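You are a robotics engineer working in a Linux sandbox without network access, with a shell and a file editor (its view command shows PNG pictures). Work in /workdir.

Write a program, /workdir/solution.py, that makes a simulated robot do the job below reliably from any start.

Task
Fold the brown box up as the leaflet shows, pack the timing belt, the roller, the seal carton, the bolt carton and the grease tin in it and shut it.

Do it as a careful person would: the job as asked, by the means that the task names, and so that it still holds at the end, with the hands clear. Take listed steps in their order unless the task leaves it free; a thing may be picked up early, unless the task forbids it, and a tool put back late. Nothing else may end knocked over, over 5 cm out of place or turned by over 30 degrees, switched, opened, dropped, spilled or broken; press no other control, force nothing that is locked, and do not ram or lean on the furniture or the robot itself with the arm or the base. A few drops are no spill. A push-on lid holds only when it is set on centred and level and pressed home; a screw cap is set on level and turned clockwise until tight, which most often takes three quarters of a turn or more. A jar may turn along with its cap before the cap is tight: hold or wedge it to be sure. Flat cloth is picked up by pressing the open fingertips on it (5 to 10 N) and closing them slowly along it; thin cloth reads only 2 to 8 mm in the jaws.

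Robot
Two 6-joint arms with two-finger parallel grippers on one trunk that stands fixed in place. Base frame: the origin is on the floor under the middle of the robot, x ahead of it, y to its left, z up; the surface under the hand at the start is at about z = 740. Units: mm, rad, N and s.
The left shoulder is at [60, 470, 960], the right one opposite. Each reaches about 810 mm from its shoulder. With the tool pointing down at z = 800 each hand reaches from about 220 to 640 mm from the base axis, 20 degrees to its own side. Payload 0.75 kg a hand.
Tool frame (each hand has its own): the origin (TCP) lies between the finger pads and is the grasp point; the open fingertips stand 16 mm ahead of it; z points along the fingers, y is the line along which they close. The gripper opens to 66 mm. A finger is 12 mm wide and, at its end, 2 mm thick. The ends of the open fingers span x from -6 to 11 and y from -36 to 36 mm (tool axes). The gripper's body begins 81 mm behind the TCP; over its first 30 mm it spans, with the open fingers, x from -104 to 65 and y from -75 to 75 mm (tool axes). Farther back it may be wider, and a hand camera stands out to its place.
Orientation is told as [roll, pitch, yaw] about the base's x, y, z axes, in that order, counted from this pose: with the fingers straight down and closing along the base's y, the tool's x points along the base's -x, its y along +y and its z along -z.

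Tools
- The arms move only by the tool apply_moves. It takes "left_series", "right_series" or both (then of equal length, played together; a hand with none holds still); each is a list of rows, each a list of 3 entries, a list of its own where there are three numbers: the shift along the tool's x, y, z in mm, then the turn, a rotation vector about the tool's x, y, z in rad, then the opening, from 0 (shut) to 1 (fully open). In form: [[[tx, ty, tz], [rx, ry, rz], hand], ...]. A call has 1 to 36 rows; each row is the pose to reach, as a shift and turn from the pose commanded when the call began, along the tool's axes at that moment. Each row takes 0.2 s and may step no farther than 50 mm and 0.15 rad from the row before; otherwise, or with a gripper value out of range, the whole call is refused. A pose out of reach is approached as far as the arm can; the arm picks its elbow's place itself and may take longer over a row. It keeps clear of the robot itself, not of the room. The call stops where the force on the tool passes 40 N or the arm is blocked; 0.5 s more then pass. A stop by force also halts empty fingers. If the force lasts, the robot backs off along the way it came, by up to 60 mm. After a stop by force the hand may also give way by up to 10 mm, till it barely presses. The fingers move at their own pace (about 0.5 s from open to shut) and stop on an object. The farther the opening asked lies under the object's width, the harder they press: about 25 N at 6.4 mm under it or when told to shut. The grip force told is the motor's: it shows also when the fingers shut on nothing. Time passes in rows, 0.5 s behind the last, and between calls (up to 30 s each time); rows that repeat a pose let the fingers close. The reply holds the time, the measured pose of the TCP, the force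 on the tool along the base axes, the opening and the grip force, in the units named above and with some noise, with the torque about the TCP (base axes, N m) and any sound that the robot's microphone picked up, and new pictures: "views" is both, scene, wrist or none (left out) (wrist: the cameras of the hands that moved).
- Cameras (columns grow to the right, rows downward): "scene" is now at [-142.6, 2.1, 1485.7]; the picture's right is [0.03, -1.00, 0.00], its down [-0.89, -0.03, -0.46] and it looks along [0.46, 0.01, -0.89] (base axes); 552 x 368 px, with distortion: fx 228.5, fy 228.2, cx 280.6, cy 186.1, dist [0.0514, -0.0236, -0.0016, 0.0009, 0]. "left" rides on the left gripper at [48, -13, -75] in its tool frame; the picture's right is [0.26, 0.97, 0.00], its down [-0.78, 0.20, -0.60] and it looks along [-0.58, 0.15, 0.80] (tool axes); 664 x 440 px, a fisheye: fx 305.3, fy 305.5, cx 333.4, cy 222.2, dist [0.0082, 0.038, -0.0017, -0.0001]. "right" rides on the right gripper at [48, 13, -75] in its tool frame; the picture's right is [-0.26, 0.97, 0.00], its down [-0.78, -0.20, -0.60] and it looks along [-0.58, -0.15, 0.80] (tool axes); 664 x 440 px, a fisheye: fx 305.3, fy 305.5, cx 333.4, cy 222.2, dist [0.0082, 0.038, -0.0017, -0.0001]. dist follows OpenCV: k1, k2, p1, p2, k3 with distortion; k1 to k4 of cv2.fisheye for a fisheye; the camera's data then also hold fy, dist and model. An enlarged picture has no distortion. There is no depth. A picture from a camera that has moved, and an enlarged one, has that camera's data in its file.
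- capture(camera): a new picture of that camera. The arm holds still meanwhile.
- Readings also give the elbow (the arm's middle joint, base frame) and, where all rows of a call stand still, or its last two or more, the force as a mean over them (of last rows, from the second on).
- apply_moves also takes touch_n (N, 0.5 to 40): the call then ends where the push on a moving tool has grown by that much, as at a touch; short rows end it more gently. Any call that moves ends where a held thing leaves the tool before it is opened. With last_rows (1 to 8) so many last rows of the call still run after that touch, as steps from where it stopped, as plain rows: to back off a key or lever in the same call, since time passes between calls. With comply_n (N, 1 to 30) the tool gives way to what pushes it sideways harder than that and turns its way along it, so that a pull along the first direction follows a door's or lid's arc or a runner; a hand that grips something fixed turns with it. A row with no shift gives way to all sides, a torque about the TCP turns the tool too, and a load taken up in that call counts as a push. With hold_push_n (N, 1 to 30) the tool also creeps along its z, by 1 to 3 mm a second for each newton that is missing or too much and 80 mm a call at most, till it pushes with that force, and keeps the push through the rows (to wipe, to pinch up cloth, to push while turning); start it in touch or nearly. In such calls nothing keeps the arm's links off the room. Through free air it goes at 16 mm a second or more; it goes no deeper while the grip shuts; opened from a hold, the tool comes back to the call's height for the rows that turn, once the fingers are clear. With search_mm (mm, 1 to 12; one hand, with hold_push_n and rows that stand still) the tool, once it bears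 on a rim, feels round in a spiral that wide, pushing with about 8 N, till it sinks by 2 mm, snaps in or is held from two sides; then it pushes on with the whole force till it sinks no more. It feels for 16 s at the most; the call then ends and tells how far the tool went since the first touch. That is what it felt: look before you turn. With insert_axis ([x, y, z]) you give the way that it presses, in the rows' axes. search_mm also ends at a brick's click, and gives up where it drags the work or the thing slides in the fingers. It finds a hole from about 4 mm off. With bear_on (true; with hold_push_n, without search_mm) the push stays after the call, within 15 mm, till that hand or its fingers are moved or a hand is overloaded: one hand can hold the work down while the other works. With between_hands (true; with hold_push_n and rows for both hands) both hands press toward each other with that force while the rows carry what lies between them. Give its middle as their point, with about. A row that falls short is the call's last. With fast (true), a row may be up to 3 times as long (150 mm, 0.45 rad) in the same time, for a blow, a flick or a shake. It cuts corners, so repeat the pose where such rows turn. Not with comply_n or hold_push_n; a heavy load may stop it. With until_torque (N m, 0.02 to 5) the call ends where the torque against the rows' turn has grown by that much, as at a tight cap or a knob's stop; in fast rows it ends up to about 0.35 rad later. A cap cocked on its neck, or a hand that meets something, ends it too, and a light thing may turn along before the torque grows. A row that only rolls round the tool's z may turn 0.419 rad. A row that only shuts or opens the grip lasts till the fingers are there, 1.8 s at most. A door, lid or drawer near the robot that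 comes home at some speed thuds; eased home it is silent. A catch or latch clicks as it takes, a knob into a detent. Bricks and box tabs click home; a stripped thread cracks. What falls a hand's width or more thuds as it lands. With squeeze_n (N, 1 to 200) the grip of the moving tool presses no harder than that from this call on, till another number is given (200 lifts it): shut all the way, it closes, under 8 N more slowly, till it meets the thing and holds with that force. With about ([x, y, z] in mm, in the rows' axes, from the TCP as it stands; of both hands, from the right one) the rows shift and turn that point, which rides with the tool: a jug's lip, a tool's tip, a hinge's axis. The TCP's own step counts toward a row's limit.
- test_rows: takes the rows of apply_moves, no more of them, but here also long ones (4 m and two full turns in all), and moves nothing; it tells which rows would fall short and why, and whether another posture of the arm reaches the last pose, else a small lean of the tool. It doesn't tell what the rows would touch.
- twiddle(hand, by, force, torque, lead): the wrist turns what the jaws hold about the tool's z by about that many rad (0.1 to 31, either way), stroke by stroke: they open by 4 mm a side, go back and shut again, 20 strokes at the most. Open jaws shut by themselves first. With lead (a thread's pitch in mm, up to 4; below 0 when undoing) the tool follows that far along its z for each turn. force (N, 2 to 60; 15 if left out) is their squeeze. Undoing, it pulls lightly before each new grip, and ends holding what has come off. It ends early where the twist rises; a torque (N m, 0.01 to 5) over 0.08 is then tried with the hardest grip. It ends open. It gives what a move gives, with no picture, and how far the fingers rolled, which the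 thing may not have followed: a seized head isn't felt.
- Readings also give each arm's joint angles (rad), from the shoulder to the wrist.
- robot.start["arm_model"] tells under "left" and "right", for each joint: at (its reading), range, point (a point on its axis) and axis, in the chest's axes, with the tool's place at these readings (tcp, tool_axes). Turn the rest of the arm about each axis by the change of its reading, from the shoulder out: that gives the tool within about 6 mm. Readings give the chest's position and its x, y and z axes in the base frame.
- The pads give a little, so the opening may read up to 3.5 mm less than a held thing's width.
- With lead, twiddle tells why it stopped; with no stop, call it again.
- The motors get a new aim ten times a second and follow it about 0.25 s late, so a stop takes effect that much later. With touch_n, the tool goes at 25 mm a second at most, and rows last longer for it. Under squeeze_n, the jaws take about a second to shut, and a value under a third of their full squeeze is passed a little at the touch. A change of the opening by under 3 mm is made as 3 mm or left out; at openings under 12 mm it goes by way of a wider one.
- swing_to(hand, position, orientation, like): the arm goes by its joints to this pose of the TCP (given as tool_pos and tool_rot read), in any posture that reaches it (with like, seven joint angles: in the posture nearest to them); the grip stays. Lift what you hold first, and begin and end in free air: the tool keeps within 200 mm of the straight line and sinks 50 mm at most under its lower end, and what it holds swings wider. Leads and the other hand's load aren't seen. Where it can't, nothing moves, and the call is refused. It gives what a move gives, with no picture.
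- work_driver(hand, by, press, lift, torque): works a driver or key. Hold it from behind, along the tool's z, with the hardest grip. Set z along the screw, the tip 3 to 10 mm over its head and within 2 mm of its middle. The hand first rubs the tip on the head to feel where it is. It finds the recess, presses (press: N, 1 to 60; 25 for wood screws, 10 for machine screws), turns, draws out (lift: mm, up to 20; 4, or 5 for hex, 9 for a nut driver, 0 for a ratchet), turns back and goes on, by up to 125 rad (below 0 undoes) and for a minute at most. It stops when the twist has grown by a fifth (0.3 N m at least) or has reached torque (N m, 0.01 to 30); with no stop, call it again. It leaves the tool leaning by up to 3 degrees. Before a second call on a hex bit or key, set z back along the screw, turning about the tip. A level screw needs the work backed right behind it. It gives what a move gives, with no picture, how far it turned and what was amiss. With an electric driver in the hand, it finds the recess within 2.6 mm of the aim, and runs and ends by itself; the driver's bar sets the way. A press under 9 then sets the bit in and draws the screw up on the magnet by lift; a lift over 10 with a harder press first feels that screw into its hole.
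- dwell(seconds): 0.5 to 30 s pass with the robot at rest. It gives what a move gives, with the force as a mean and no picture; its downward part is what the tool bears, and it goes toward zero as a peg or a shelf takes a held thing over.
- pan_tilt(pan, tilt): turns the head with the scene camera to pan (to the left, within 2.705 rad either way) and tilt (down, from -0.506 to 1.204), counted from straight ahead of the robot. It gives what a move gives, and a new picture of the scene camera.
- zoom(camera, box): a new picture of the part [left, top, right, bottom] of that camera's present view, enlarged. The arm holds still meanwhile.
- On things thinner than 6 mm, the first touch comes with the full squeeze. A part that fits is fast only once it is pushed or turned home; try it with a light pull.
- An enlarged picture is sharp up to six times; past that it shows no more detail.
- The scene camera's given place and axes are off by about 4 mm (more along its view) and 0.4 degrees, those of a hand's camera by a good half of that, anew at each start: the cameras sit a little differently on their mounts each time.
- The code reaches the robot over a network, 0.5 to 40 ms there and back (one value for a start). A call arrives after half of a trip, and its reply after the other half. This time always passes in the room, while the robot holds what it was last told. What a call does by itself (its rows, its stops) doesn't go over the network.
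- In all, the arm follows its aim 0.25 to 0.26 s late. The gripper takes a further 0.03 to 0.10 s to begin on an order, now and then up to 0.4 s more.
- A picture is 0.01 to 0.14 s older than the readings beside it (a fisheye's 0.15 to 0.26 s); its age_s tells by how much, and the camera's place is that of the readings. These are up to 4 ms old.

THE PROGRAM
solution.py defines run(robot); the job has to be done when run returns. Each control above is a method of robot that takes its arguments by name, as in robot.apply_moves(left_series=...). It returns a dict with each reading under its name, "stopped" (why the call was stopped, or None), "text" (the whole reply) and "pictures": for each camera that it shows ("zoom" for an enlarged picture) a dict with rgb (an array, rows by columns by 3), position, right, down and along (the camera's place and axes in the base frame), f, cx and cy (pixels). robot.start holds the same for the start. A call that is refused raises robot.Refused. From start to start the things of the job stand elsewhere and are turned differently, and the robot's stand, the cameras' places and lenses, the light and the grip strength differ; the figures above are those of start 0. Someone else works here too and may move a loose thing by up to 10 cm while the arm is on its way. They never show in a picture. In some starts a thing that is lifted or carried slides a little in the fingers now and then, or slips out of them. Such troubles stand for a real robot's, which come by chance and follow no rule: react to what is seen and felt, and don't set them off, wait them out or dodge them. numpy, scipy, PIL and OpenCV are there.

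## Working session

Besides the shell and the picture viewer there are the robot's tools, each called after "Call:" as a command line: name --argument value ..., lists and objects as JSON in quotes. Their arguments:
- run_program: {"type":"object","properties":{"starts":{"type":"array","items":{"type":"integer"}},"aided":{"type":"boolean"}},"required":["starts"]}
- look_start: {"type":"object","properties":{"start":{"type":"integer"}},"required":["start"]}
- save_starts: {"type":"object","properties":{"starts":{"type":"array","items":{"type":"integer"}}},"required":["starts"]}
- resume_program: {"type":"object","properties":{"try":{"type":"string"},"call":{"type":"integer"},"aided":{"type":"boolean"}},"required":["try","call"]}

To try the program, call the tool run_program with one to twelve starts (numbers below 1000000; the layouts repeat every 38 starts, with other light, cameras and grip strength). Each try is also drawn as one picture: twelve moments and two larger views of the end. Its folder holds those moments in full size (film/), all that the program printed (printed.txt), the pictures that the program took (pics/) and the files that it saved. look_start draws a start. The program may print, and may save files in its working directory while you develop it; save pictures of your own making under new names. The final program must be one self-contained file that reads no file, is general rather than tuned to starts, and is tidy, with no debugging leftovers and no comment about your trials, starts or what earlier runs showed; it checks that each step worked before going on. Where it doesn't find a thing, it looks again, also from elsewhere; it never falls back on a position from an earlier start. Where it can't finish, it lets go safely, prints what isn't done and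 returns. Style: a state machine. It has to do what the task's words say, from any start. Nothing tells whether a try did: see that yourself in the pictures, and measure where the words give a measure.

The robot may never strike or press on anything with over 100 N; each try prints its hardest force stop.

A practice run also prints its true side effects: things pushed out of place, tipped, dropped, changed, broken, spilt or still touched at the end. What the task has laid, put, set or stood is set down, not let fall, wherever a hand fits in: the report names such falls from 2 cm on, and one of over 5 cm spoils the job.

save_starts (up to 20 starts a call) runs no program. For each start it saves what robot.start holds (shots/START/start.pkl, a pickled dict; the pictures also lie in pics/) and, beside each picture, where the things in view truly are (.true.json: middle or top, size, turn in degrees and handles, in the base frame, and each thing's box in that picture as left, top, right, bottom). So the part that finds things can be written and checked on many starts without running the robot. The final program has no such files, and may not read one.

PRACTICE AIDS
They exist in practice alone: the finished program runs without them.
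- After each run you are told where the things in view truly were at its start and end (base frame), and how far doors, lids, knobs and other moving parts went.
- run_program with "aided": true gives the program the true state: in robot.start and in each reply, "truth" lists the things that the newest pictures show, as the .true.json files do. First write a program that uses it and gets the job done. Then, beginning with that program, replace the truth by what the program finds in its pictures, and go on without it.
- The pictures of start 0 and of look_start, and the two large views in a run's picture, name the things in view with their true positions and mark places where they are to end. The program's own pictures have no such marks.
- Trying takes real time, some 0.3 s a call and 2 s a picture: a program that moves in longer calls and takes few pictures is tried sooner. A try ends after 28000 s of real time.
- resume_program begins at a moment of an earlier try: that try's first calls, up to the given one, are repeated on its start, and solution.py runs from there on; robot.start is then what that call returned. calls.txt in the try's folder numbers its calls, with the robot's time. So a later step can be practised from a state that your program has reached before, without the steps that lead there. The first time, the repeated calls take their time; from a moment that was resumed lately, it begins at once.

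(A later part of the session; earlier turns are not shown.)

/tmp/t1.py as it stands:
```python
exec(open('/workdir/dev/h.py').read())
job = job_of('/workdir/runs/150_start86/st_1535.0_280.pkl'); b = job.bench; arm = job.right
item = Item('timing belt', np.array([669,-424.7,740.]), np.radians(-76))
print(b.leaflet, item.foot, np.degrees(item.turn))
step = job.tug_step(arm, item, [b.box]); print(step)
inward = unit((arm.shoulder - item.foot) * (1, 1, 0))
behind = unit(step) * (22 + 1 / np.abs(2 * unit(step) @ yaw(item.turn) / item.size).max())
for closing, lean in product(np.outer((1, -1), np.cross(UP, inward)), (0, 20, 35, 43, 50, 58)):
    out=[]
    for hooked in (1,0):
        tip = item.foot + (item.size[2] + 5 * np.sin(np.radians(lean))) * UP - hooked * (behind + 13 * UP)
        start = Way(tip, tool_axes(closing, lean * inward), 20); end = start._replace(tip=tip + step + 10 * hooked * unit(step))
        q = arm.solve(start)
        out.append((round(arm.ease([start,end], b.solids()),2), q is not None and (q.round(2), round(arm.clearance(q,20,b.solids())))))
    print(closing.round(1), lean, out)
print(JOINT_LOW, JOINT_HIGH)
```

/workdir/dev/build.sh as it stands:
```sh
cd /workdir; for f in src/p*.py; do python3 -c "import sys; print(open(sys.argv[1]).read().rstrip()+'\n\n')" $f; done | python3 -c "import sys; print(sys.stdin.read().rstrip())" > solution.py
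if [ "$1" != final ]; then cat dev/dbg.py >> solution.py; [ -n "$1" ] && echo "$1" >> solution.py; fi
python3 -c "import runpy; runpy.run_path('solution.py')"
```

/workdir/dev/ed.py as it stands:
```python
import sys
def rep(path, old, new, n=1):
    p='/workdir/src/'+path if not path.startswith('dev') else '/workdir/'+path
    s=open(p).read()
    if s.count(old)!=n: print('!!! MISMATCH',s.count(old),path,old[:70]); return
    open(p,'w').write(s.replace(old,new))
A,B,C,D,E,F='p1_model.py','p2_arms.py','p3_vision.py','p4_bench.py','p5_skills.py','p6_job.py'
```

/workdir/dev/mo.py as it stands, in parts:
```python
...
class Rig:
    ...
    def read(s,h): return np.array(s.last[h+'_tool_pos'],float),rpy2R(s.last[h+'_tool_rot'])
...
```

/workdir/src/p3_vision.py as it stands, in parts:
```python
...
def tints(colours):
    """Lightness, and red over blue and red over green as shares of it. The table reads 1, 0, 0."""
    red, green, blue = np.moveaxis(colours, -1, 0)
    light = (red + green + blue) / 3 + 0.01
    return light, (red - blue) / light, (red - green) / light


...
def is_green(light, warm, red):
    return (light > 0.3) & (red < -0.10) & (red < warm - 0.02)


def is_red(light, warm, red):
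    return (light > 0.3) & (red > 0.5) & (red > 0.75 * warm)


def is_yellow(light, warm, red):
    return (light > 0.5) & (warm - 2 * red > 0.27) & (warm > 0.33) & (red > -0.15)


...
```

View /workdir/dev/look160.png

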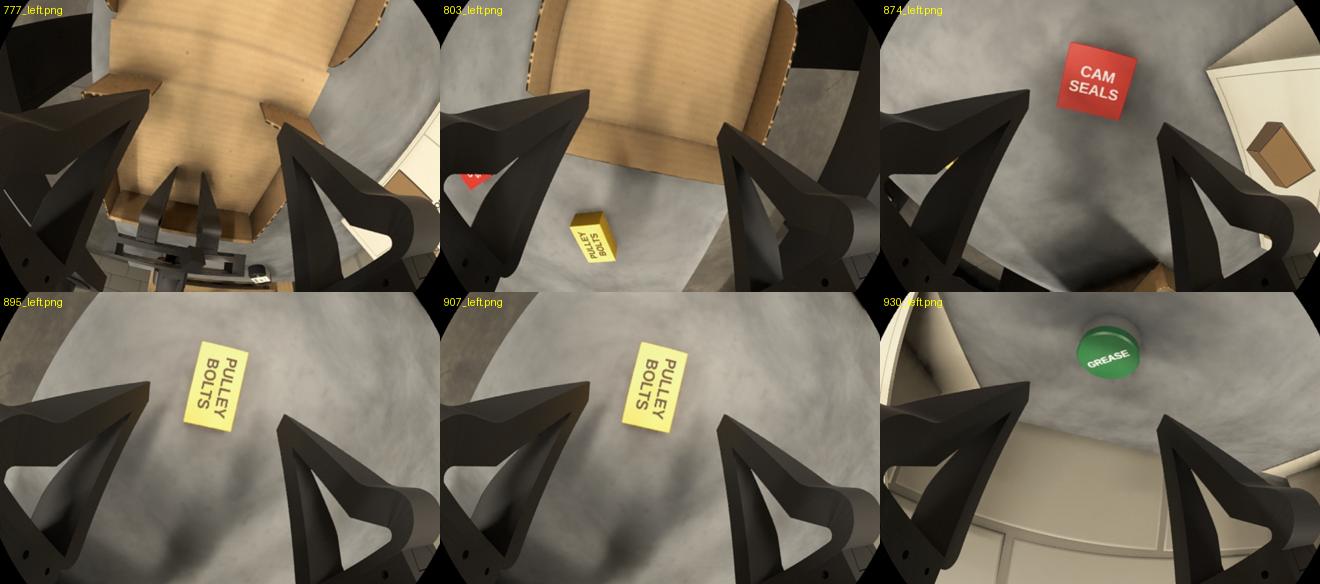

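```bash
cd /workdir && cat src/p3_vision.py | sed -n 1,110p; grep -n "^def \|^class " src/p3_vision.py; cat dev/t1.py
```

```text
# ------------------------------------------------------------------------------------------- pictures

# Where the open fingers stand in the right hand's picture, in rad from its middle; the left one is mirrored.
OWN_FINGERS = ([(-0.35, -0.22), (-0.25, -0.11), (-0.36, 0.8), (-1.2, 0.8), (-1.2, 0.09), (-0.79, 0.08)],
               [(0.26, -0.38), (1.2, -0.35), (1.2, 0.8), (0.73, 0.8), (0.26, -0.22)])

Edges = namedtuple('Edges', 'panels flat normals pixels')


def tints(colours):
    """Lightness, and red over blue and red over green as shares of it. The table reads 1, 0, 0."""
    red, green, blue = np.moveaxis(colours, -1, 0)
    light = (red + green + blue) / 3 + 0.01
    return light, (red - blue) / light, (red - green) / light


def is_card(light, warm, red):
    return (light > 0.4) & (warm > 0.22) & (warm < 0.95) & (red > 0.15 * warm) & (red < 0.7 * warm)


def is_table(light, warm, red):
    return (light > 0.55) & (light < 1.5) & (abs(warm) < 0.13) & (abs(red) < 0.1)


def is_paper(light, warm, red):
    return (light > 1.35) & (abs(warm) < 0.25) & (abs(red) < 0.12)


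def is_black(light, warm, red):
    return (light < 0.5) & (abs(warm) * light < 0.08)


def is_green(light, warm, red):
    return (light > 0.3) & (red < -0.10) & (red < warm - 0.02)


def is_red(light, warm, red):
    return (light > 0.3) & (red > 0.5) & (red > 0.75 * warm)


def is_yellow(light, warm, red):
    return (light > 0.5) & (warm - 2 * red > 0.27) & (warm > 0.33) & (red > -0.15)


# The part of an item that is told by its colour, and the colour of a band round it.
Mark = namedtuple('Mark', 'test corners label', defaults=(None,))
MARKS = {
    'timing belt': Mark(is_black, prism('oval', 137, 43, 0, 26), is_paper),
    'roller': Mark(is_green, prism('round', 35, 35, 26, 27)),
    'seal carton': Mark(is_red, prism('square', 50, 50, 0, 22)),
    'bolt carton': Mark(is_yellow, prism('oblong', 62, 36, 0, 24)),
    'grease tin': Mark(is_green, prism('round', 44, 44, 16, 24)),
}
TIPPED_MARKS = {**MARKS, 'timing belt': Mark(is_paper, prism('oblong', 56, 1, 0, 26) + 21 * EY)}


class View:
    """A picture with its camera, in colours relative to the table's at the points `ground`. `arm` carries the camera."""

    def __init__(self, picture, errors, ground, arms, arm):
        self.arm, self.name, self.nearest = arm, arm.name if arm else 'scene', 0
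        self.focal = np.array([picture['f'], picture.get('fy', picture['f'])])
        self.centre, self.lens = np.array([picture['cx'], picture['cy']]), picture.get('dist', np.zeros(5))
        u, _, v = np.linalg.svd(np.column_stack([picture['right'], picture['down'], picture['along']]))
        self.given = np.array(picture['position'], float), u @ v
        if arm:
            self.joints = arm.joints() - arm.offsets
            place, axes = arm.forward(self.joints)[:2]
            self.given = (self.given[0] - place) @ axes, axes.T @ self.given[1]
        self.correct(errors)
        self.free = self.unhidden(picture['rgb'].shape[:2], [other for other in arms if other is not arm])
        self.colours = cv2.GaussianBlur(picture['rgb'].astype(np.float32), (0, 0), 0.6)
        self.colours /= self.table_colour(ground)

    def correct(self, errors):
        """Place the camera. The errors are its shift and turn, and for a hand's camera the joints' zero errors."""
        self.place, self.axes = self.given[0] + errors[:3], rotation(errors[3:6]) @ self.given[1]
        if self.arm:
            place, axes = self.arm.forward(self.joints + errors[6:])[:2]
            self.place, self.axes = place + axes @ self.place, axes @ self.axes

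    def pixels(self, points):
        seen, k = (points - self.place) @ self.axes, self.lens
        if self.arm:
            radius = np.hypot(seen[..., :1], seen[..., 1:2]) + 1e-9
            angle = np.arctan2(radius, seen[..., 2:])
            flat = seen[..., :2] / radius * angle * np.polyval([*k[::-1], 1], angle ** 2)
        else:
            flat = seen[..., :2] / np.maximum(seen[..., 2:], 1)
            flat = flat * np.polyval([k[4], k[1], k[0], 1], np.minimum((flat ** 2).sum(-1, keepdims=True), 3))
        return flat * self.focal + self.centre

    def flatten(self, points):
        """Where the rays through these points meet the table."""
        rays = points - self.place
        return self.place[:2] + rays[..., :2] * (TABLE - self.place[2]) / np.minimum(rays[..., 2:], -10)

    def unhidden(self, shape, arms):
        free = np.ones(shape, np.float32)
        if self.arm:
            free[:] = 0
            cv2.circle(free, tuple(self.centre.astype(int).tolist()), int(1.05 * self.focal[0]), 1, -1)
            for finger in OWN_FINGERS:
                cv2.fillPoly(free, [np.int32(finger * self.focal * (self.arm.sign, 1) + self.centre)], 0)
        ring = heading(np.arange(0, 360, 36)).T
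        for *centre, radius in np.vstack([arm.spheres() for arm in arms]):
            ray = unit(centre - self.place)
            if ray @ self.axes[:, 2] > 0.3:
                across = unit(np.cross(ray, self.axes[:, 0]))
                limb = centre + (radius + 5) * ring @ [across, np.cross(ray, across)]
10:def tints(colours):
17:def is_card(light, warm, red):
21:def is_table(light, warm, red):
25:def is_paper(light, warm, red):
29:def is_black(light, warm, red):
33:def is_green(light, warm, red):
37:def is_red(light, warm, red):
41:def is_yellow(light, warm, red):
57:class View:
180:def misfit(box, views, edges):
188:class Patch:
228:def box_patch(view, box, margin, step):
234:def search_box(view, box):
248:def fit_box(views, box, loose=(), bent=()):
280:def fit_cameras(views, box):
303:def item_patch(view, low, high, step, mark, walls):
317:def fit_item(patch, name, stance, mark, middle):
337:def sightings(view, name, low, high, screen, stance, walls, least):
364:def find_leaflet(view):
import pickle, glob, sys, runpy, numpy as np
src = ''.join(open(f).read() for f in sorted(glob.glob('/workdir/src/p*.py')))
exec(src)
exec(open('/workdir/dev/dbg.py').read().split('def _state')[1].join(['def _state', '']).split('_attempt0')[0])
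_N=[0]; _SEEN={}
np.set_printoptions(precision=2, suppress=True, linewidth=200)
def load(f):
    d = pickle.load(open(f, 'rb'))
    class R: start = d['last']
    job = Job(R()); _restore(job, d); return job
```

```bash
cd /workdir && sed -n '/^# .*items/,$p' src/p3_vision.py | head -150; echo ------; sed -n 255,376p src/p3_vision.py
```

```text
------
                - 0.05 * sum((trial.angles[name] - expected[name]) ** 2 for name in loose))

    for chain, steps in (FRONT, (10, 18, 15)), (BACK, (10, 10)):
        if set(chain) <= set(loose):
            shapes = product(*(range(0, 91, step) for step in steps))
            box = max((box.changed(angles=zip(chain, shape)) for shape in shapes), key=score)
    for _ in range(2):
        for name in loose:
            angles = np.arange(-48 if 'ear' in name else 0, 113, 4)
            box = max((box.changed(angles={name: angle}) for angle in angles), key=score)
        box = box.changed(climb(lambda by: score(box.changed(by)), ZERO, (4, 4, 0.02)))
    names = [name for name in PANELS if name in loose or name in bent]
    spread = np.r_[5, 5, 0.02, [8 if name in loose else 1.5 for name in names]]

    def varied(x):
        return box.changed(x[:3], {name: box.angles[name] + by for name, by in zip(names, x[3:])})

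    change = np.zeros(len(spread))
    for reach in (8, 5, 3):
        edges = [view.edges(varied(change), reach) for view in views]
        change = estimate(lambda x: misfit(varied(x), views, edges), spread, reach / 4, change)
    box = varied(change)
    return box, patches[0].agreement(box.corners())[0]


def fit_cameras(views, box):
    """The errors of all cameras and joints that make these views of the flat blank agree, and the blank's place."""
    hand = [3] * 3 + [0.004] * 3 + [0.01, 0.01, 0.01, 0.03, 0.03, 0.1]
    spread = np.r_[15, 15, 0.02, [4] * 3, [0.007] * 3, hand, hand]

    def apply(x):
        errors = {'scene': x[3:9], 'left': x[9:21], 'right': x[21:]}
        for view in views:
            view.correct(errors[view.name])
        return box.changed(x[:3]), errors

    change = np.zeros(len(spread))
    for reach in (40, 28, 18, 11, 7, 4, 3):
        edges = [view.edges(apply(change)[0], reach if view.arm else min(reach, 8)) for view in views]
        change = estimate(lambda x: misfit(apply(x)[0], views, edges), spread, reach / 3, change)
    box, errors = apply(change)
    for name in errors:
        good = sum((abs(misfit(box, [view], [e])) < 1.5).sum() for view, e in zip(views, edges) if view.name == name)
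        if good < (100 if name == 'scene' else 400):
            raise Trouble(f'the {name} camera\'s pictures of the blank do not fit together')
    return box, errors


def item_patch(view, low, high, step, mark, walls):
    """Where an item's colour is, or may be behind `walls`; a band's colour counts only between two parts of that."""
    patch = Patch(view, low, high, step, mark.test)

    def bridged(reach):
        far_off = cv2.distanceTransform(np.uint8(~patch.marked), cv2.DIST_L2, 5) > reach / step
        return cv2.distanceTransform(np.uint8(~far_off), cv2.DIST_L2, 5) > reach / step

    if mark.label:
        patch.marked |= bridged(3) | bridged(55) & Patch(view, low, high, step, mark.label).marked
    patch.known &= patch.marked | (patch.cover(walls) == 0)
    return patch


def fit_item(patch, name, stance, mark, middle):
    """The item, standing this way, that best fits the colour round `middle`; the shares in common and in view."""
    view, turning = patch.view, stance != UPRIGHT or KINDS[name].shape != 'round'
    facing = np.arctan2(*(view.place[:2] - middle)[::-1]) * turning

    def placed(x):
        return Item(name, (x[0], x[1], TABLE), x[2], stance)

    def coloured(x):
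        return placed(x).at(mark.corners)

    def score(x):
        return patch.score([coloured(x)])

    starts = [np.r_[2 * middle - view.flatten(coloured((*middle, turn))).mean(0), turn]
              for turn in facing + np.radians(np.arange(0, 180 if turning else 1, 6))]
    x = climb(score, max(starts, key=score), (2, 2, 0.04 * turning))
    return placed(x), *patch.agreement([coloured(x)])


def sightings(view, name, low, high, screen, stance, walls, least):
    """Places in a part of the table where an item may be standing this way, each with how well it fits.

    Pictures on the `screen` don't count. The `walls` may hide the item, but the `least` share of it must show.
    """
    if stance == ON_END and KINDS[name].shape != 'oblong':
        return
    mark, shadow = (MARKS if stance == UPRIGHT else TIPPED_MARKS)[name], view.flatten(screen)
    wide = item_patch(view, np.subtract(low, 60), np.add(high, 60), 2, mark, ())
    area, reach = np.sort(np.ptp(mark.corners, axis=0))[1:].prod(), 0.9 * KINDS[name].size[0] + 15
    for blob in wide.blobs(0.25 * area):
        middle = wide.ground[blob].mean(0)[:2]
        if blob.sum() * 4 > 4 * area or outside(shadow[hull(shadow)], middle) < 0:
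            continue
        patch = item_patch(view, middle - reach, middle + reach, 1, mark, walls)
        shape = max(patch.blobs(0), key=np.sum, default=None)
        if shape is None or (shape & patch.marked).sum() < 0.55 * (shape & patch.known).sum():
            continue
        patch.marked, patch.known = shape, patch.known | shape
        patch.votes = patch.vote()
        item, common, in_view = fit_item(patch, name, stance, mark, middle)
        top = grid(item.foot - 15, item.foot + 15, 2) + item.size[2] * UP
        labelled = not mark.label or mark.label(*tints(view.sample(view.pixels(top))[0])).mean() > 0.3
        if common > 0.72 and in_view > least and labelled and np.all((item.foot[:2] > low) & (item.foot[:2] < high)):
            yield common, item


def find_leaflet(view):
    """The leaflet's foot line: its x and the y of its middle."""
    patch = Patch(view, (400, -450), (800, 450), 2, is_paper)
    patch.marked = cv2.morphologyEx(np.uint8(patch.marked), cv2.MORPH_OPEN, np.ones((3, 3))) > 0
    blob = max(patch.blobs(20000), key=np.sum, default=None)
    if blob is None:
        raise Trouble('the leaflet is not in view')
    points = patch.ground[blob]
    foot = np.percentile(points[:, 0], 1) - 2
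    ends = points[abs(points[:, 0] - foot - 20) < 4, 1]
    return np.array([foot, (ends.min() + ends.max()) / 2])
```

```bash
cd /workdir && sed -n 110,232p src/p3_vision.py; python3 - <<'EOF'
import numpy as np, cv2
from PIL import Image
for n in ('895_left','907_left','803_left'):
    im=np.array(Image.open(f'runs/162_start160/pics/{n}.png').convert('RGB')).astype(float)
    pts={'895_left':[(330,90),(305,185),(360,100)],'907_left':[(330,90),(305,185),(360,100)],'803_left':[(235,385)]}[n]
    print(n, im.shape, [im[y-2:y+3,x-2:x+3].mean((0,1)).round() for x,y in pts], 'table', im[60:100,420:520].mean((0,1)).round(), np.median(im[20:300,230:420].reshape(-1,3),0))
EOF
```

```text
                limb = centre + (radius + 5) * ring @ [across, np.cross(ray, across)]
                cv2.fillConvexPoly(free, np.int32(self.pixels(limb)), 0)
        return free

    def hide(self, corners):
        pixels = self.pixels(corners)
        if np.abs(pixels).max() < 2000:
            cv2.fillConvexPoly(self.free, cv2.convexHull(np.int32(pixels)), 0)

    def sample(self, pixels):
        """The colours at these pixels, and whether nothing of the robot covers them."""
        colours, free = (cv2.remap(layer, pixels.astype(np.float32), None, cv2.INTER_LINEAR)
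                         for layer in (self.colours, self.free))
        return colours, free > 0.99

    def shows(self, ground):
        """Whether points on the table are in front of the robot's platform and not seen too flatly."""
        edge = self.flatten(np.array([PLATFORM_EDGE + 8, 0, PLATFORM_TOP]))[0]
        reach = np.linalg.norm(ground[..., :2] - self.place[:2], axis=-1)
        return (ground[..., 0] > max(edge, self.nearest)) & (reach < 2.2 * (self.place[2] - TABLE))

    def table_colour(self, ground):
        colours, free = self.sample(self.pixels(ground))
        colours = colours[free & self.shows(ground) & (colours.sum(-1) > 150)]
        if len(colours) < 50:
            raise Trouble(f'the {self.name} camera sees too little of the table')
        warm = tints(colours)[1]
        return np.percentile(colours[warm < np.percentile(warm, 10) + 0.07], 45, axis=0)

    # ---- the box's outline

    def rim(self, box):
        """Points on the box's silhouette: their panels, their flat coordinates, their shadows, the way out."""
        rows, polygons = [], []
        for index, (panel, corners) in enumerate(zip(PANELS.values(), box.corners())):
            ring = hull(self.flatten(corners))
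            polygons.append(self.flatten(corners[ring]))
            for a, b, out in zip(ring, np.roll(ring, -1), outward(polygons[-1])):
                length = np.linalg.norm(corners[b] - corners[a])
                share = np.arange(3, length - 2.5, 4)[:, None] / length
                rows.append(np.hstack([share * 0 + index, panel.corners[a] + share * (panel.corners[b] - panel.corners[a]),
                                       self.flatten(corners[a] + share * (corners[b] - corners[a])), share * 0 + out]))
        rows = np.vstack(rows)
        for polygon, step in product(polygons, (1, 5)):
            rows = rows[outside(polygon, rows[:, 4:6] + step * rows[:, 6:]) > 0]
        rows = rows[self.shows(rows[:, 4:6])]
        return rows[:, 0].astype(int), rows[:, 1:4], rows[:, 4:6], rows[:, 6:]

    def edges(self, box, reach):
        """Where the card ends in the picture, within `reach` pixels of where it is expected to."""
        panels, flat, shadows, out = self.rim(box)
        if not len(panels):
            return Edges(panels, flat, shadows, shadows)
        here, along, beyond = (self.pixels(np.c_[shadows + step, np.full(len(out), TABLE)])
                               for step in (0, out[:, ::-1] * (1, -1), out))
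        normals = (along - here)[:, ::-1] * (1, -1) / np.linalg.norm(along - here, axis=1)[:, None]
        normals *= np.sign((normals * (beyond - here)).sum(1))[:, None]
        steps, each = np.arange(-reach - 3, reach + 3.1, 0.5), np.arange(len(here))
        colours, free = self.sample(here[:, None] + normals[:, None] * steps[:, None])
        fall = -gaussian_filter1d(colours[..., 0] - colours[..., 2], 1.5, axis=1, order=1)
        peak = 6 + np.argmax((fall * np.roll(free, 6, 1) * np.roll(free, -6, 1))[:, 6:-6], axis=1)
        before, top, after = (fall[each, peak + k] for k in (-1, 0, 1))
        shift = (before - after) / (2 * (before - 2 * top + after) - 1e-9)
        light, warm, _ = tints(colours[each, peak + 6])
        good = (free[each, peak - 6] & free[each, peak + 6] & is_card(*tints(colours[each, peak - 6]))
                & (warm < 0.2) & (light > 0.45) & (abs(shift) < 1))
        found = here + normals * (steps[peak] + shift / 2)[:, None]
        return Edges(panels[good], flat[good], normals[good], found[good])


def misfit(box, views, edges):
    """How many pixels the model's edges lie from the ones that were found."""
    axes, shifts = (np.array(part) for part in zip(*box.frames().values()))
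    return np.concatenate([
        ((view.pixels(np.einsum('nij,nj->ni', axes[e.panels], e.flat) + shifts[e.panels]) - e.pixels) * e.normals).sum(1)
        for view, e in zip(views, edges)])


class Patch:
    """A piece of the table as one view shows it: +1 where a colour is, -1 where it is not, 0 where hidden."""

    def __init__(self, view, low, high, step, test):
        self.view, self.step, self.ground = view, step, grid(low, high, step)
        colours, free = view.sample(view.pixels(self.ground))
        tint = tints(colours)
        self.marked = test(*tint)
        self.known = free & view.shows(self.ground) & (self.marked | (tint[0] > 0.4))
        self.marked &= self.known
        self.votes = self.vote()

    def vote(self):
        return cv2.GaussianBlur(np.float32(2 * self.marked - 1) * self.known, (0, 0), 1.2) * self.step ** 2

    def cover(self, bodies):
        cover = np.zeros(self.known.shape, np.uint8)
        for corners in bodies:
            cells = (self.view.flatten(corners) - self.ground[0, 0, :2])[:, ::-1] / self.step
            cv2.fillConvexPoly(cover, cv2.convexHull(np.int32(cells * 16)), 1, shift=4)
        return cover

    def score(self, bodies):
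        return self.votes[self.cover(bodies) > 0].sum()

    def agreement(self, bodies):
        """The share of the bodies' outline and of the colour near it that is common to both, and the share in view."""
        cover = self.cover(bodies)
        near = cv2.dilate(cover, np.ones((1 + 2 * round(12 / self.step),) * 2, np.uint8)) > 0
        seen = (cover > 0) & self.known
        return (seen & self.marked).sum() / max(1, (seen | near & self.marked).sum()), seen.sum() / max(1, cover.sum())

    def blobs(self, smallest):
        """Masks of the coloured regions of at least this area, with their print and holes filled."""
        closed = cv2.morphologyEx(np.uint8(self.marked), cv2.MORPH_CLOSE, np.ones((1 + 2 * round(3 / self.step),) * 2))
        for contour in cv2.findContours(closed, cv2.RETR_EXTERNAL, cv2.CHAIN_APPROX_SIMPLE)[0]:
            if cv2.contourArea(cv2.convexHull(contour)) * self.step ** 2 > smallest:
                yield cv2.fillConvexPoly(np.zeros_like(closed), cv2.convexHull(contour), 1) > 0


def box_patch(view, box, margin, step):
    shadows = view.flatten(np.vstack(box.corners()))
    return Patch(view, np.maximum(shadows.min(0) - margin, (150, -700)), np.minimum(shadows.max(0) + margin, 900),
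                 step, is_card)

895_left (440, 664, 3) [array([244., 245., 160.]), array([247., 241., 138.]), array([244., 246., 163.])] table [172. 166. 154.] [166. 158. 141.]
907_left (440, 664, 3) [array([243., 245., 160.]), array([247., 241., 138.]), array([244., 246., 162.])] table [172. 166. 153.] [166. 158. 141.]
803_left (440, 664, 3) [array([231., 223., 137.])] table [149. 116.  75.] [174. 144. 101.]
```

```bash
cd /workdir && cat > dev/glare.py <<'EOF'
import glob, re, json, sys, pickle
from multiprocessing import Pool
exec(''.join(open(f).read() for f in sorted(glob.glob('/workdir/src/p[123]*.py'))))
from PIL import Image
def one(p):
    im = cv2.GaussianBlur(np.array(Image.open(p).convert('RGB')).astype(np.float32), (0, 0), 0.6)
    c = im[15:330:3, 200:480:3].reshape(-1, 3); c = c[c.sum(1) > 150]
    w = tints(c)[1]
    keep = c[(abs(w) < 0.45) & (abs(tints(c)[2]) < 0.15)]
    if len(keep) < 1500: return []
    w = tints(keep)[1]
    tab = np.percentile(keep[w < np.percentile(w, 10) + 0.07], 45, axis=0)
    L, W, R = tints(im / tab)
    loose = {'yellow': (L > 0.7) & (W - 2 * R > 0.16) & (W > 0.12) & (R > -0.15),
             'red': (L > 0.4) & (R > 0.18) & (R > 0.75 * W),
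             'green': (L > 0.4) & (R < -0.05) & (R < W - 0.02) & (W < 0.12)}
    tight = {'yellow': is_yellow(L, W, R), 'red': is_red(L, W, R), 'green': is_green(L, W, R)}
    out = []
    for k, m in loose.items():
        m = cv2.morphologyEx(np.uint8(m), cv2.MORPH_OPEN, np.ones((3, 3)))
        n, lab, st, cen = cv2.connectedComponentsWithStats(m)
        for i in range(1, n):
            if 1200 < st[i, 4] < 20000 and 240 < cen[i][0] < 430 and 40 < cen[i][1] < 220:
                b = lab == i
                out.append((k, float(tight[k][b].mean()), p, int(st[i, 4]), *[float(np.percentile(v[b], q)) for v, q in ((L, 50), (W, 15), (W, 50), (R, 15), (R, 50), (R, 85))]))
    return out
if __name__ == '__main__':
    files = []
    for run in ('154', '156', '157', '161', '162'):
        for d in glob.glob(f'runs/{run}_start*'):
            z = sorted([p for p in glob.glob(d + '/pics/*.png') if re.search('left|right', p.split('/')[-1])], key=lambda p: int(p.split('/')[-1].split('_')[0]))
            files += z[22:27] + z[-7:]
    with Pool(8) as pool: res = sum(pool.map(one, files), [])
    for k in ('yellow', 'red', 'green'):
        r = sorted(x for x in res if x[0] == k)
        print(k, len(r))
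        for x in r[:9]: print('  ', round(x[1], 2), x[2][5:], x[3], np.round(x[4:], 2))
EOF
python3 dev/glare.py
```

```text
yellow 95
   0.0 162_start159/pics/179_right.png 2879 [3.37 0.2  0.22 0.01 0.02 0.03]
   0.39 162_start160/pics/895_left.png 9386 [ 1.42  0.26  0.33 -0.06 -0.04  0.03]
   0.42 162_start160/pics/907_left.png 9437 [ 1.42  0.26  0.33 -0.06 -0.04  0.03]
   0.9 156_start34/pics/928_left.png 8245 [ 1.44  0.38  0.42 -0.02  0.01  0.06]
   0.94 156_start29/pics/875_left.png 8369 [ 1.43  0.48  0.55 -0.01  0.01  0.08]
   0.94 157_start29/pics/930_left.png 8174 [1.44 0.5  0.58 0.03 0.05 0.09]
   0.94 162_start152/pics/885_left.png 7160 [1.47 0.73 0.97 0.2  0.25 0.27]
   0.95 154_start127/pics/897_left.png 8055 [1.5  0.5  0.57 0.01 0.03 0.09]
   0.95 157_start36/pics/892_left.png 8738 [1.56 0.65 0.81 0.13 0.15 0.2 ]
red 87
   0.83 156_start37/pics/940_left.png 8789 [0.93 0.5  1.17 0.46 1.11 1.23]
   0.84 156_start37/pics/929_left.png 8727 [0.94 0.5  1.15 0.46 1.09 1.21]
   0.84 157_start37/pics/985_left.png 8660 [0.93 0.5  1.15 0.46 1.09 1.23]
   0.85 156_start30/pics/890_left.png 9092 [0.92 0.54 1.04 0.5  0.98 1.11]
   0.85 156_start27/pics/892_left.png 9017 [0.89 0.55 1.18 0.5  1.12 1.21]
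   0.85 154_start120/pics/901_left.png 8516 [0.95 0.53 1.06 0.5  1.   1.14]
   0.86 154_start124/pics/075_left.png 10370 [0.97 0.58 1.45 0.54 1.36 1.46]
   0.86 161_start106/pics/930_left.png 8781 [0.99 0.57 1.16 0.53 1.1  1.23]
   0.86 162_start161/pics/952_left.png 9183 [0.99 0.58 1.13 0.53 1.07 1.19]
green 171
   0.89 154_start120/pics/944_left.png 5346 [ 1.2  -0.02 -0.   -0.22 -0.18 -0.12]
   0.89 157_start37/pics/1031_left.png 5466 [ 1.31 -0.04 -0.02 -0.26 -0.21 -0.14]
   0.9 156_start37/pics/984_left.png 5479 [ 1.27 -0.04 -0.03 -0.26 -0.22 -0.14]
   0.9 162_start157/pics/1017_left.png 5535 [ 1.32 -0.04 -0.02 -0.23 -0.18 -0.14]
   0.91 161_start113/pics/983_left.png 5605 [ 1.36 -0.04 -0.02 -0.25 -0.19 -0.15]
   0.91 162_start153/pics/888_left.png 5715 [ 1.18 -0.05 -0.03 -0.32 -0.22 -0.15]
   0.91 156_start34/pics/950_left.png 5665 [ 1.21 -0.05 -0.03 -0.3  -0.21 -0.14]
   0.91 161_start106/pics/975_left.png 5470 [ 1.22 -0.06 -0.03 -0.33 -0.25 -0.16]
   0.91 162_start161/pics/996_left.png 5520 [ 1.28 -0.05 -0.03 -0.29 -0.24 -0.16]
```

```bash
cd /workdir && cat > dev/glare2.py <<'EOF'
import glob, re
from multiprocessing import Pool
exec(''.join(open(f).read() for f in sorted(glob.glob('/workdir/src/p[123]*.py'))))
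from PIL import Image
def one(p):
    im = cv2.GaussianBlur(np.array(Image.open(p).convert('RGB')).astype(np.float32), (0, 0), 0.6)
    c = im[::4, ::4].reshape(-1, 3); c = c[c.sum(1) > 200]
    w = tints(c)[1]
    keep = c[(abs(w) < 0.45) & (abs(tints(c)[2]) < 0.15)]
    if len(keep) < 1000: return None
    w = tints(keep)[1]
    tab = np.percentile(keep[w < np.percentile(w, 10) + 0.07], 45, axis=0)
    L, W, R = tints(im / tab)
    base = (L > 0.5) & (W - 2 * R > 0.27) & (R > -0.15)
    old, new = base & (W > 0.33), base & (W > 0.18)
    extra = cv2.morphologyEx(np.uint8(new & ~old), cv2.MORPH_OPEN, np.ones((3, 3)))
    n, lab, st, cen = cv2.connectedComponentsWithStats(extra)
    if n < 2: return (0, p, None)
    i = 1 + np.argmax(st[1:, 4])
    return (int(st[i, 4]), p, cen[i].round().tolist(), [round(float(np.median(v[lab == i])), 2) for v in (L, W, R)])
if __name__ == '__main__':
    files = [p for run in ('156', '161', '162') for p in glob.glob(f'runs/{run}_start*/pics/*.png')]
    with Pool(8) as pool: res = sorted((r for r in pool.map(one, files, 40) if r), key=lambda r: -r[0])
    print(len(res), 'pictures; with extra blob > 50 px:', sum(r[0] > 50 for r in res), '> 300 px:', sum(r[0] > 300 for r in res))
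    for r in res[:16]: print(r)
EOF
time python3 dev/glare2.py
```

```text
6313 pictures; with extra blob > 50 px: 56 > 300 px: 4
(3628, 'runs/162_start160/pics/895_left.png', [333.0, 114.0], [1.52, 0.28, -0.05])
(3577, 'runs/162_start160/pics/907_left.png', [331.0, 114.0], [1.52, 0.28, -0.04])
(628, 'runs/162_start159/pics/042_left.png', [319.0, 21.0], [1.56, 0.25, -0.01])
(567, 'runs/162_start160/pics/000_left.png', [449.0, 156.0], [1.4, 0.29, -0.04])
(272, 'runs/162_start159/pics/053_left.png', [390.0, 274.0], [1.71, 0.25, -0.01])
(215, 'runs/162_start160/pics/670_left.png', [297.0, 384.0], [1.47, 0.32, -0.04])
(126, 'runs/162_start160/pics/751_left.png', [259.0, 397.0], [1.49, 0.32, -0.04])
(119, 'runs/162_start160/pics/227_zoom.png', [7.0, 175.0], [1.88, 0.31, -0.05])
(118, 'runs/162_start160/pics/259_zoom.png', [7.0, 175.0], [1.84, 0.32, -0.05])
(117, 'runs/162_start160/pics/066_zoom.png', [15.0, 136.0], [1.88, 0.3, -0.06])
(116, 'runs/162_start160/pics/240_zoom.png', [7.0, 176.0], [1.88, 0.31, -0.05])
(115, 'runs/162_start160/pics/010_zoom.png', [15.0, 136.0], [1.88, 0.3, -0.06])
(108, 'runs/162_start160/pics/360_zoom.png', [15.0, 156.0], [2.01, 0.31, -0.05])
(106, 'runs/162_start160/pics/725_zoom.png', [13.0, 156.0], [1.96, 0.31, -0.05])
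(102, 'runs/162_start160/pics/470_zoom.png', [16.0, 153.0], [1.92, 0.3, -0.06])
(101, 'runs/162_start160/pics/329_zoom.png', [17.0, 156.0], [2.01, 0.31, -0.05])
real	1m10.630s
user	1m51.349s
sys	0m12.960s
```

```bash
cd /workdir && python3 - <<'EOF'
from PIL import Image, ImageDraw
L=[('162_start159/pics/042_left',(319,21)),('162_start160/pics/000_left',(449,156)),('162_start159/pics/053_left',(390,274)),('162_start160/pics/227_zoom',(7,175))]
sheet=Image.new('RGB',(4*330,220))
for n,(p,(x,y)) in enumerate(L):
    im=Image.open(f'runs/{p}.png').convert('RGB'); ImageDraw.Draw(im).ellipse((x-30,y-30,x+30,y+30),outline=(255,0,255),width=3)
    sheet.paste(im.resize((330,220)),(n*330,0))
sheet.save('dev/look_y.png')
EOF
```

```text
(no output)
```

View /workdir/dev/look_y.png

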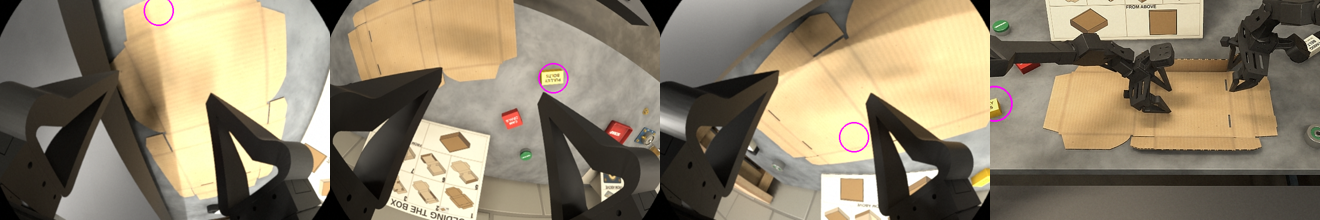

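```bash
cd /workdir && cat > /tmp/e1.py <<'EOF'
exec(open('/workdir/dev/ed.py').read())
rep(C, '''    return (light > 0.5) & (warm - 2 * red > 0.27) & (warm > 0.33) & (red > -0.15)
''', '''    in_glare = (warm > 0.18) & (red < -0.025)
    return (light > 0.5) & (warm - 2 * red > 0.27) & (red > -0.15) & ((warm > 0.33) | in_glare)
''')
EOF
python3 /tmp/e1.py; sed -i 's/old, new = base & (W > 0.33), base & (W > 0.18)/old, new = base \& (W > 0.33), is_yellow(L, W, R)/; s/res\[:16\]/res[:7]/' dev/glare2.py; python3 dev/glare2.py; python3 dev/glare.py | head -5; sh dev/build.sh final; diff dev/final_161.py solution.py; cp solution.py dev/final_163.py
```

```text
6313 pictures; with extra blob > 50 px: 53 > 300 px: 2
(3134, 'runs/162_start160/pics/895_left.png', [333.0, 114.0], [1.52, 0.28, -0.05])
(3079, 'runs/162_start160/pics/907_left.png', [331.0, 114.0], [1.52, 0.28, -0.05])
(212, 'runs/162_start160/pics/000_left.png', [460.0, 158.0], [1.41, 0.28, -0.04])
(185, 'runs/162_start160/pics/670_left.png', [297.0, 382.0], [1.47, 0.32, -0.04])
(118, 'runs/162_start160/pics/227_zoom.png', [7.0, 175.0], [1.88, 0.31, -0.05])
(114, 'runs/162_start160/pics/010_zoom.png', [15.0, 136.0], [1.88, 0.3, -0.06])
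(113, 'runs/162_start160/pics/066_zoom.png', [15.0, 136.0], [1.88, 0.3, -0.06])
yellow 95
   0.0 162_start159/pics/179_right.png 2879 [3.37 0.2  0.22 0.01 0.02 0.03]
   0.8 162_start160/pics/895_left.png 9386 [ 1.42  0.26  0.33 -0.06 -0.04  0.03]
   0.8 162_start160/pics/907_left.png 9437 [ 1.42  0.26  0.33 -0.06 -0.04  0.03]
   0.9 156_start34/pics/928_left.png 8245 [ 1.44  0.38  0.42 -0.02  0.01  0.06]
671c671,672
<     return (light > 0.5) & (warm - 2 * red > 0.27) & (warm > 0.33) & (red > -0.15)
---
>     in_glare = (warm > 0.18) & (red < -0.025)
>     return (light > 0.5) & (warm - 2 * red > 0.27) & (red > -0.15) & ((warm > 0.33) | in_glare)
```

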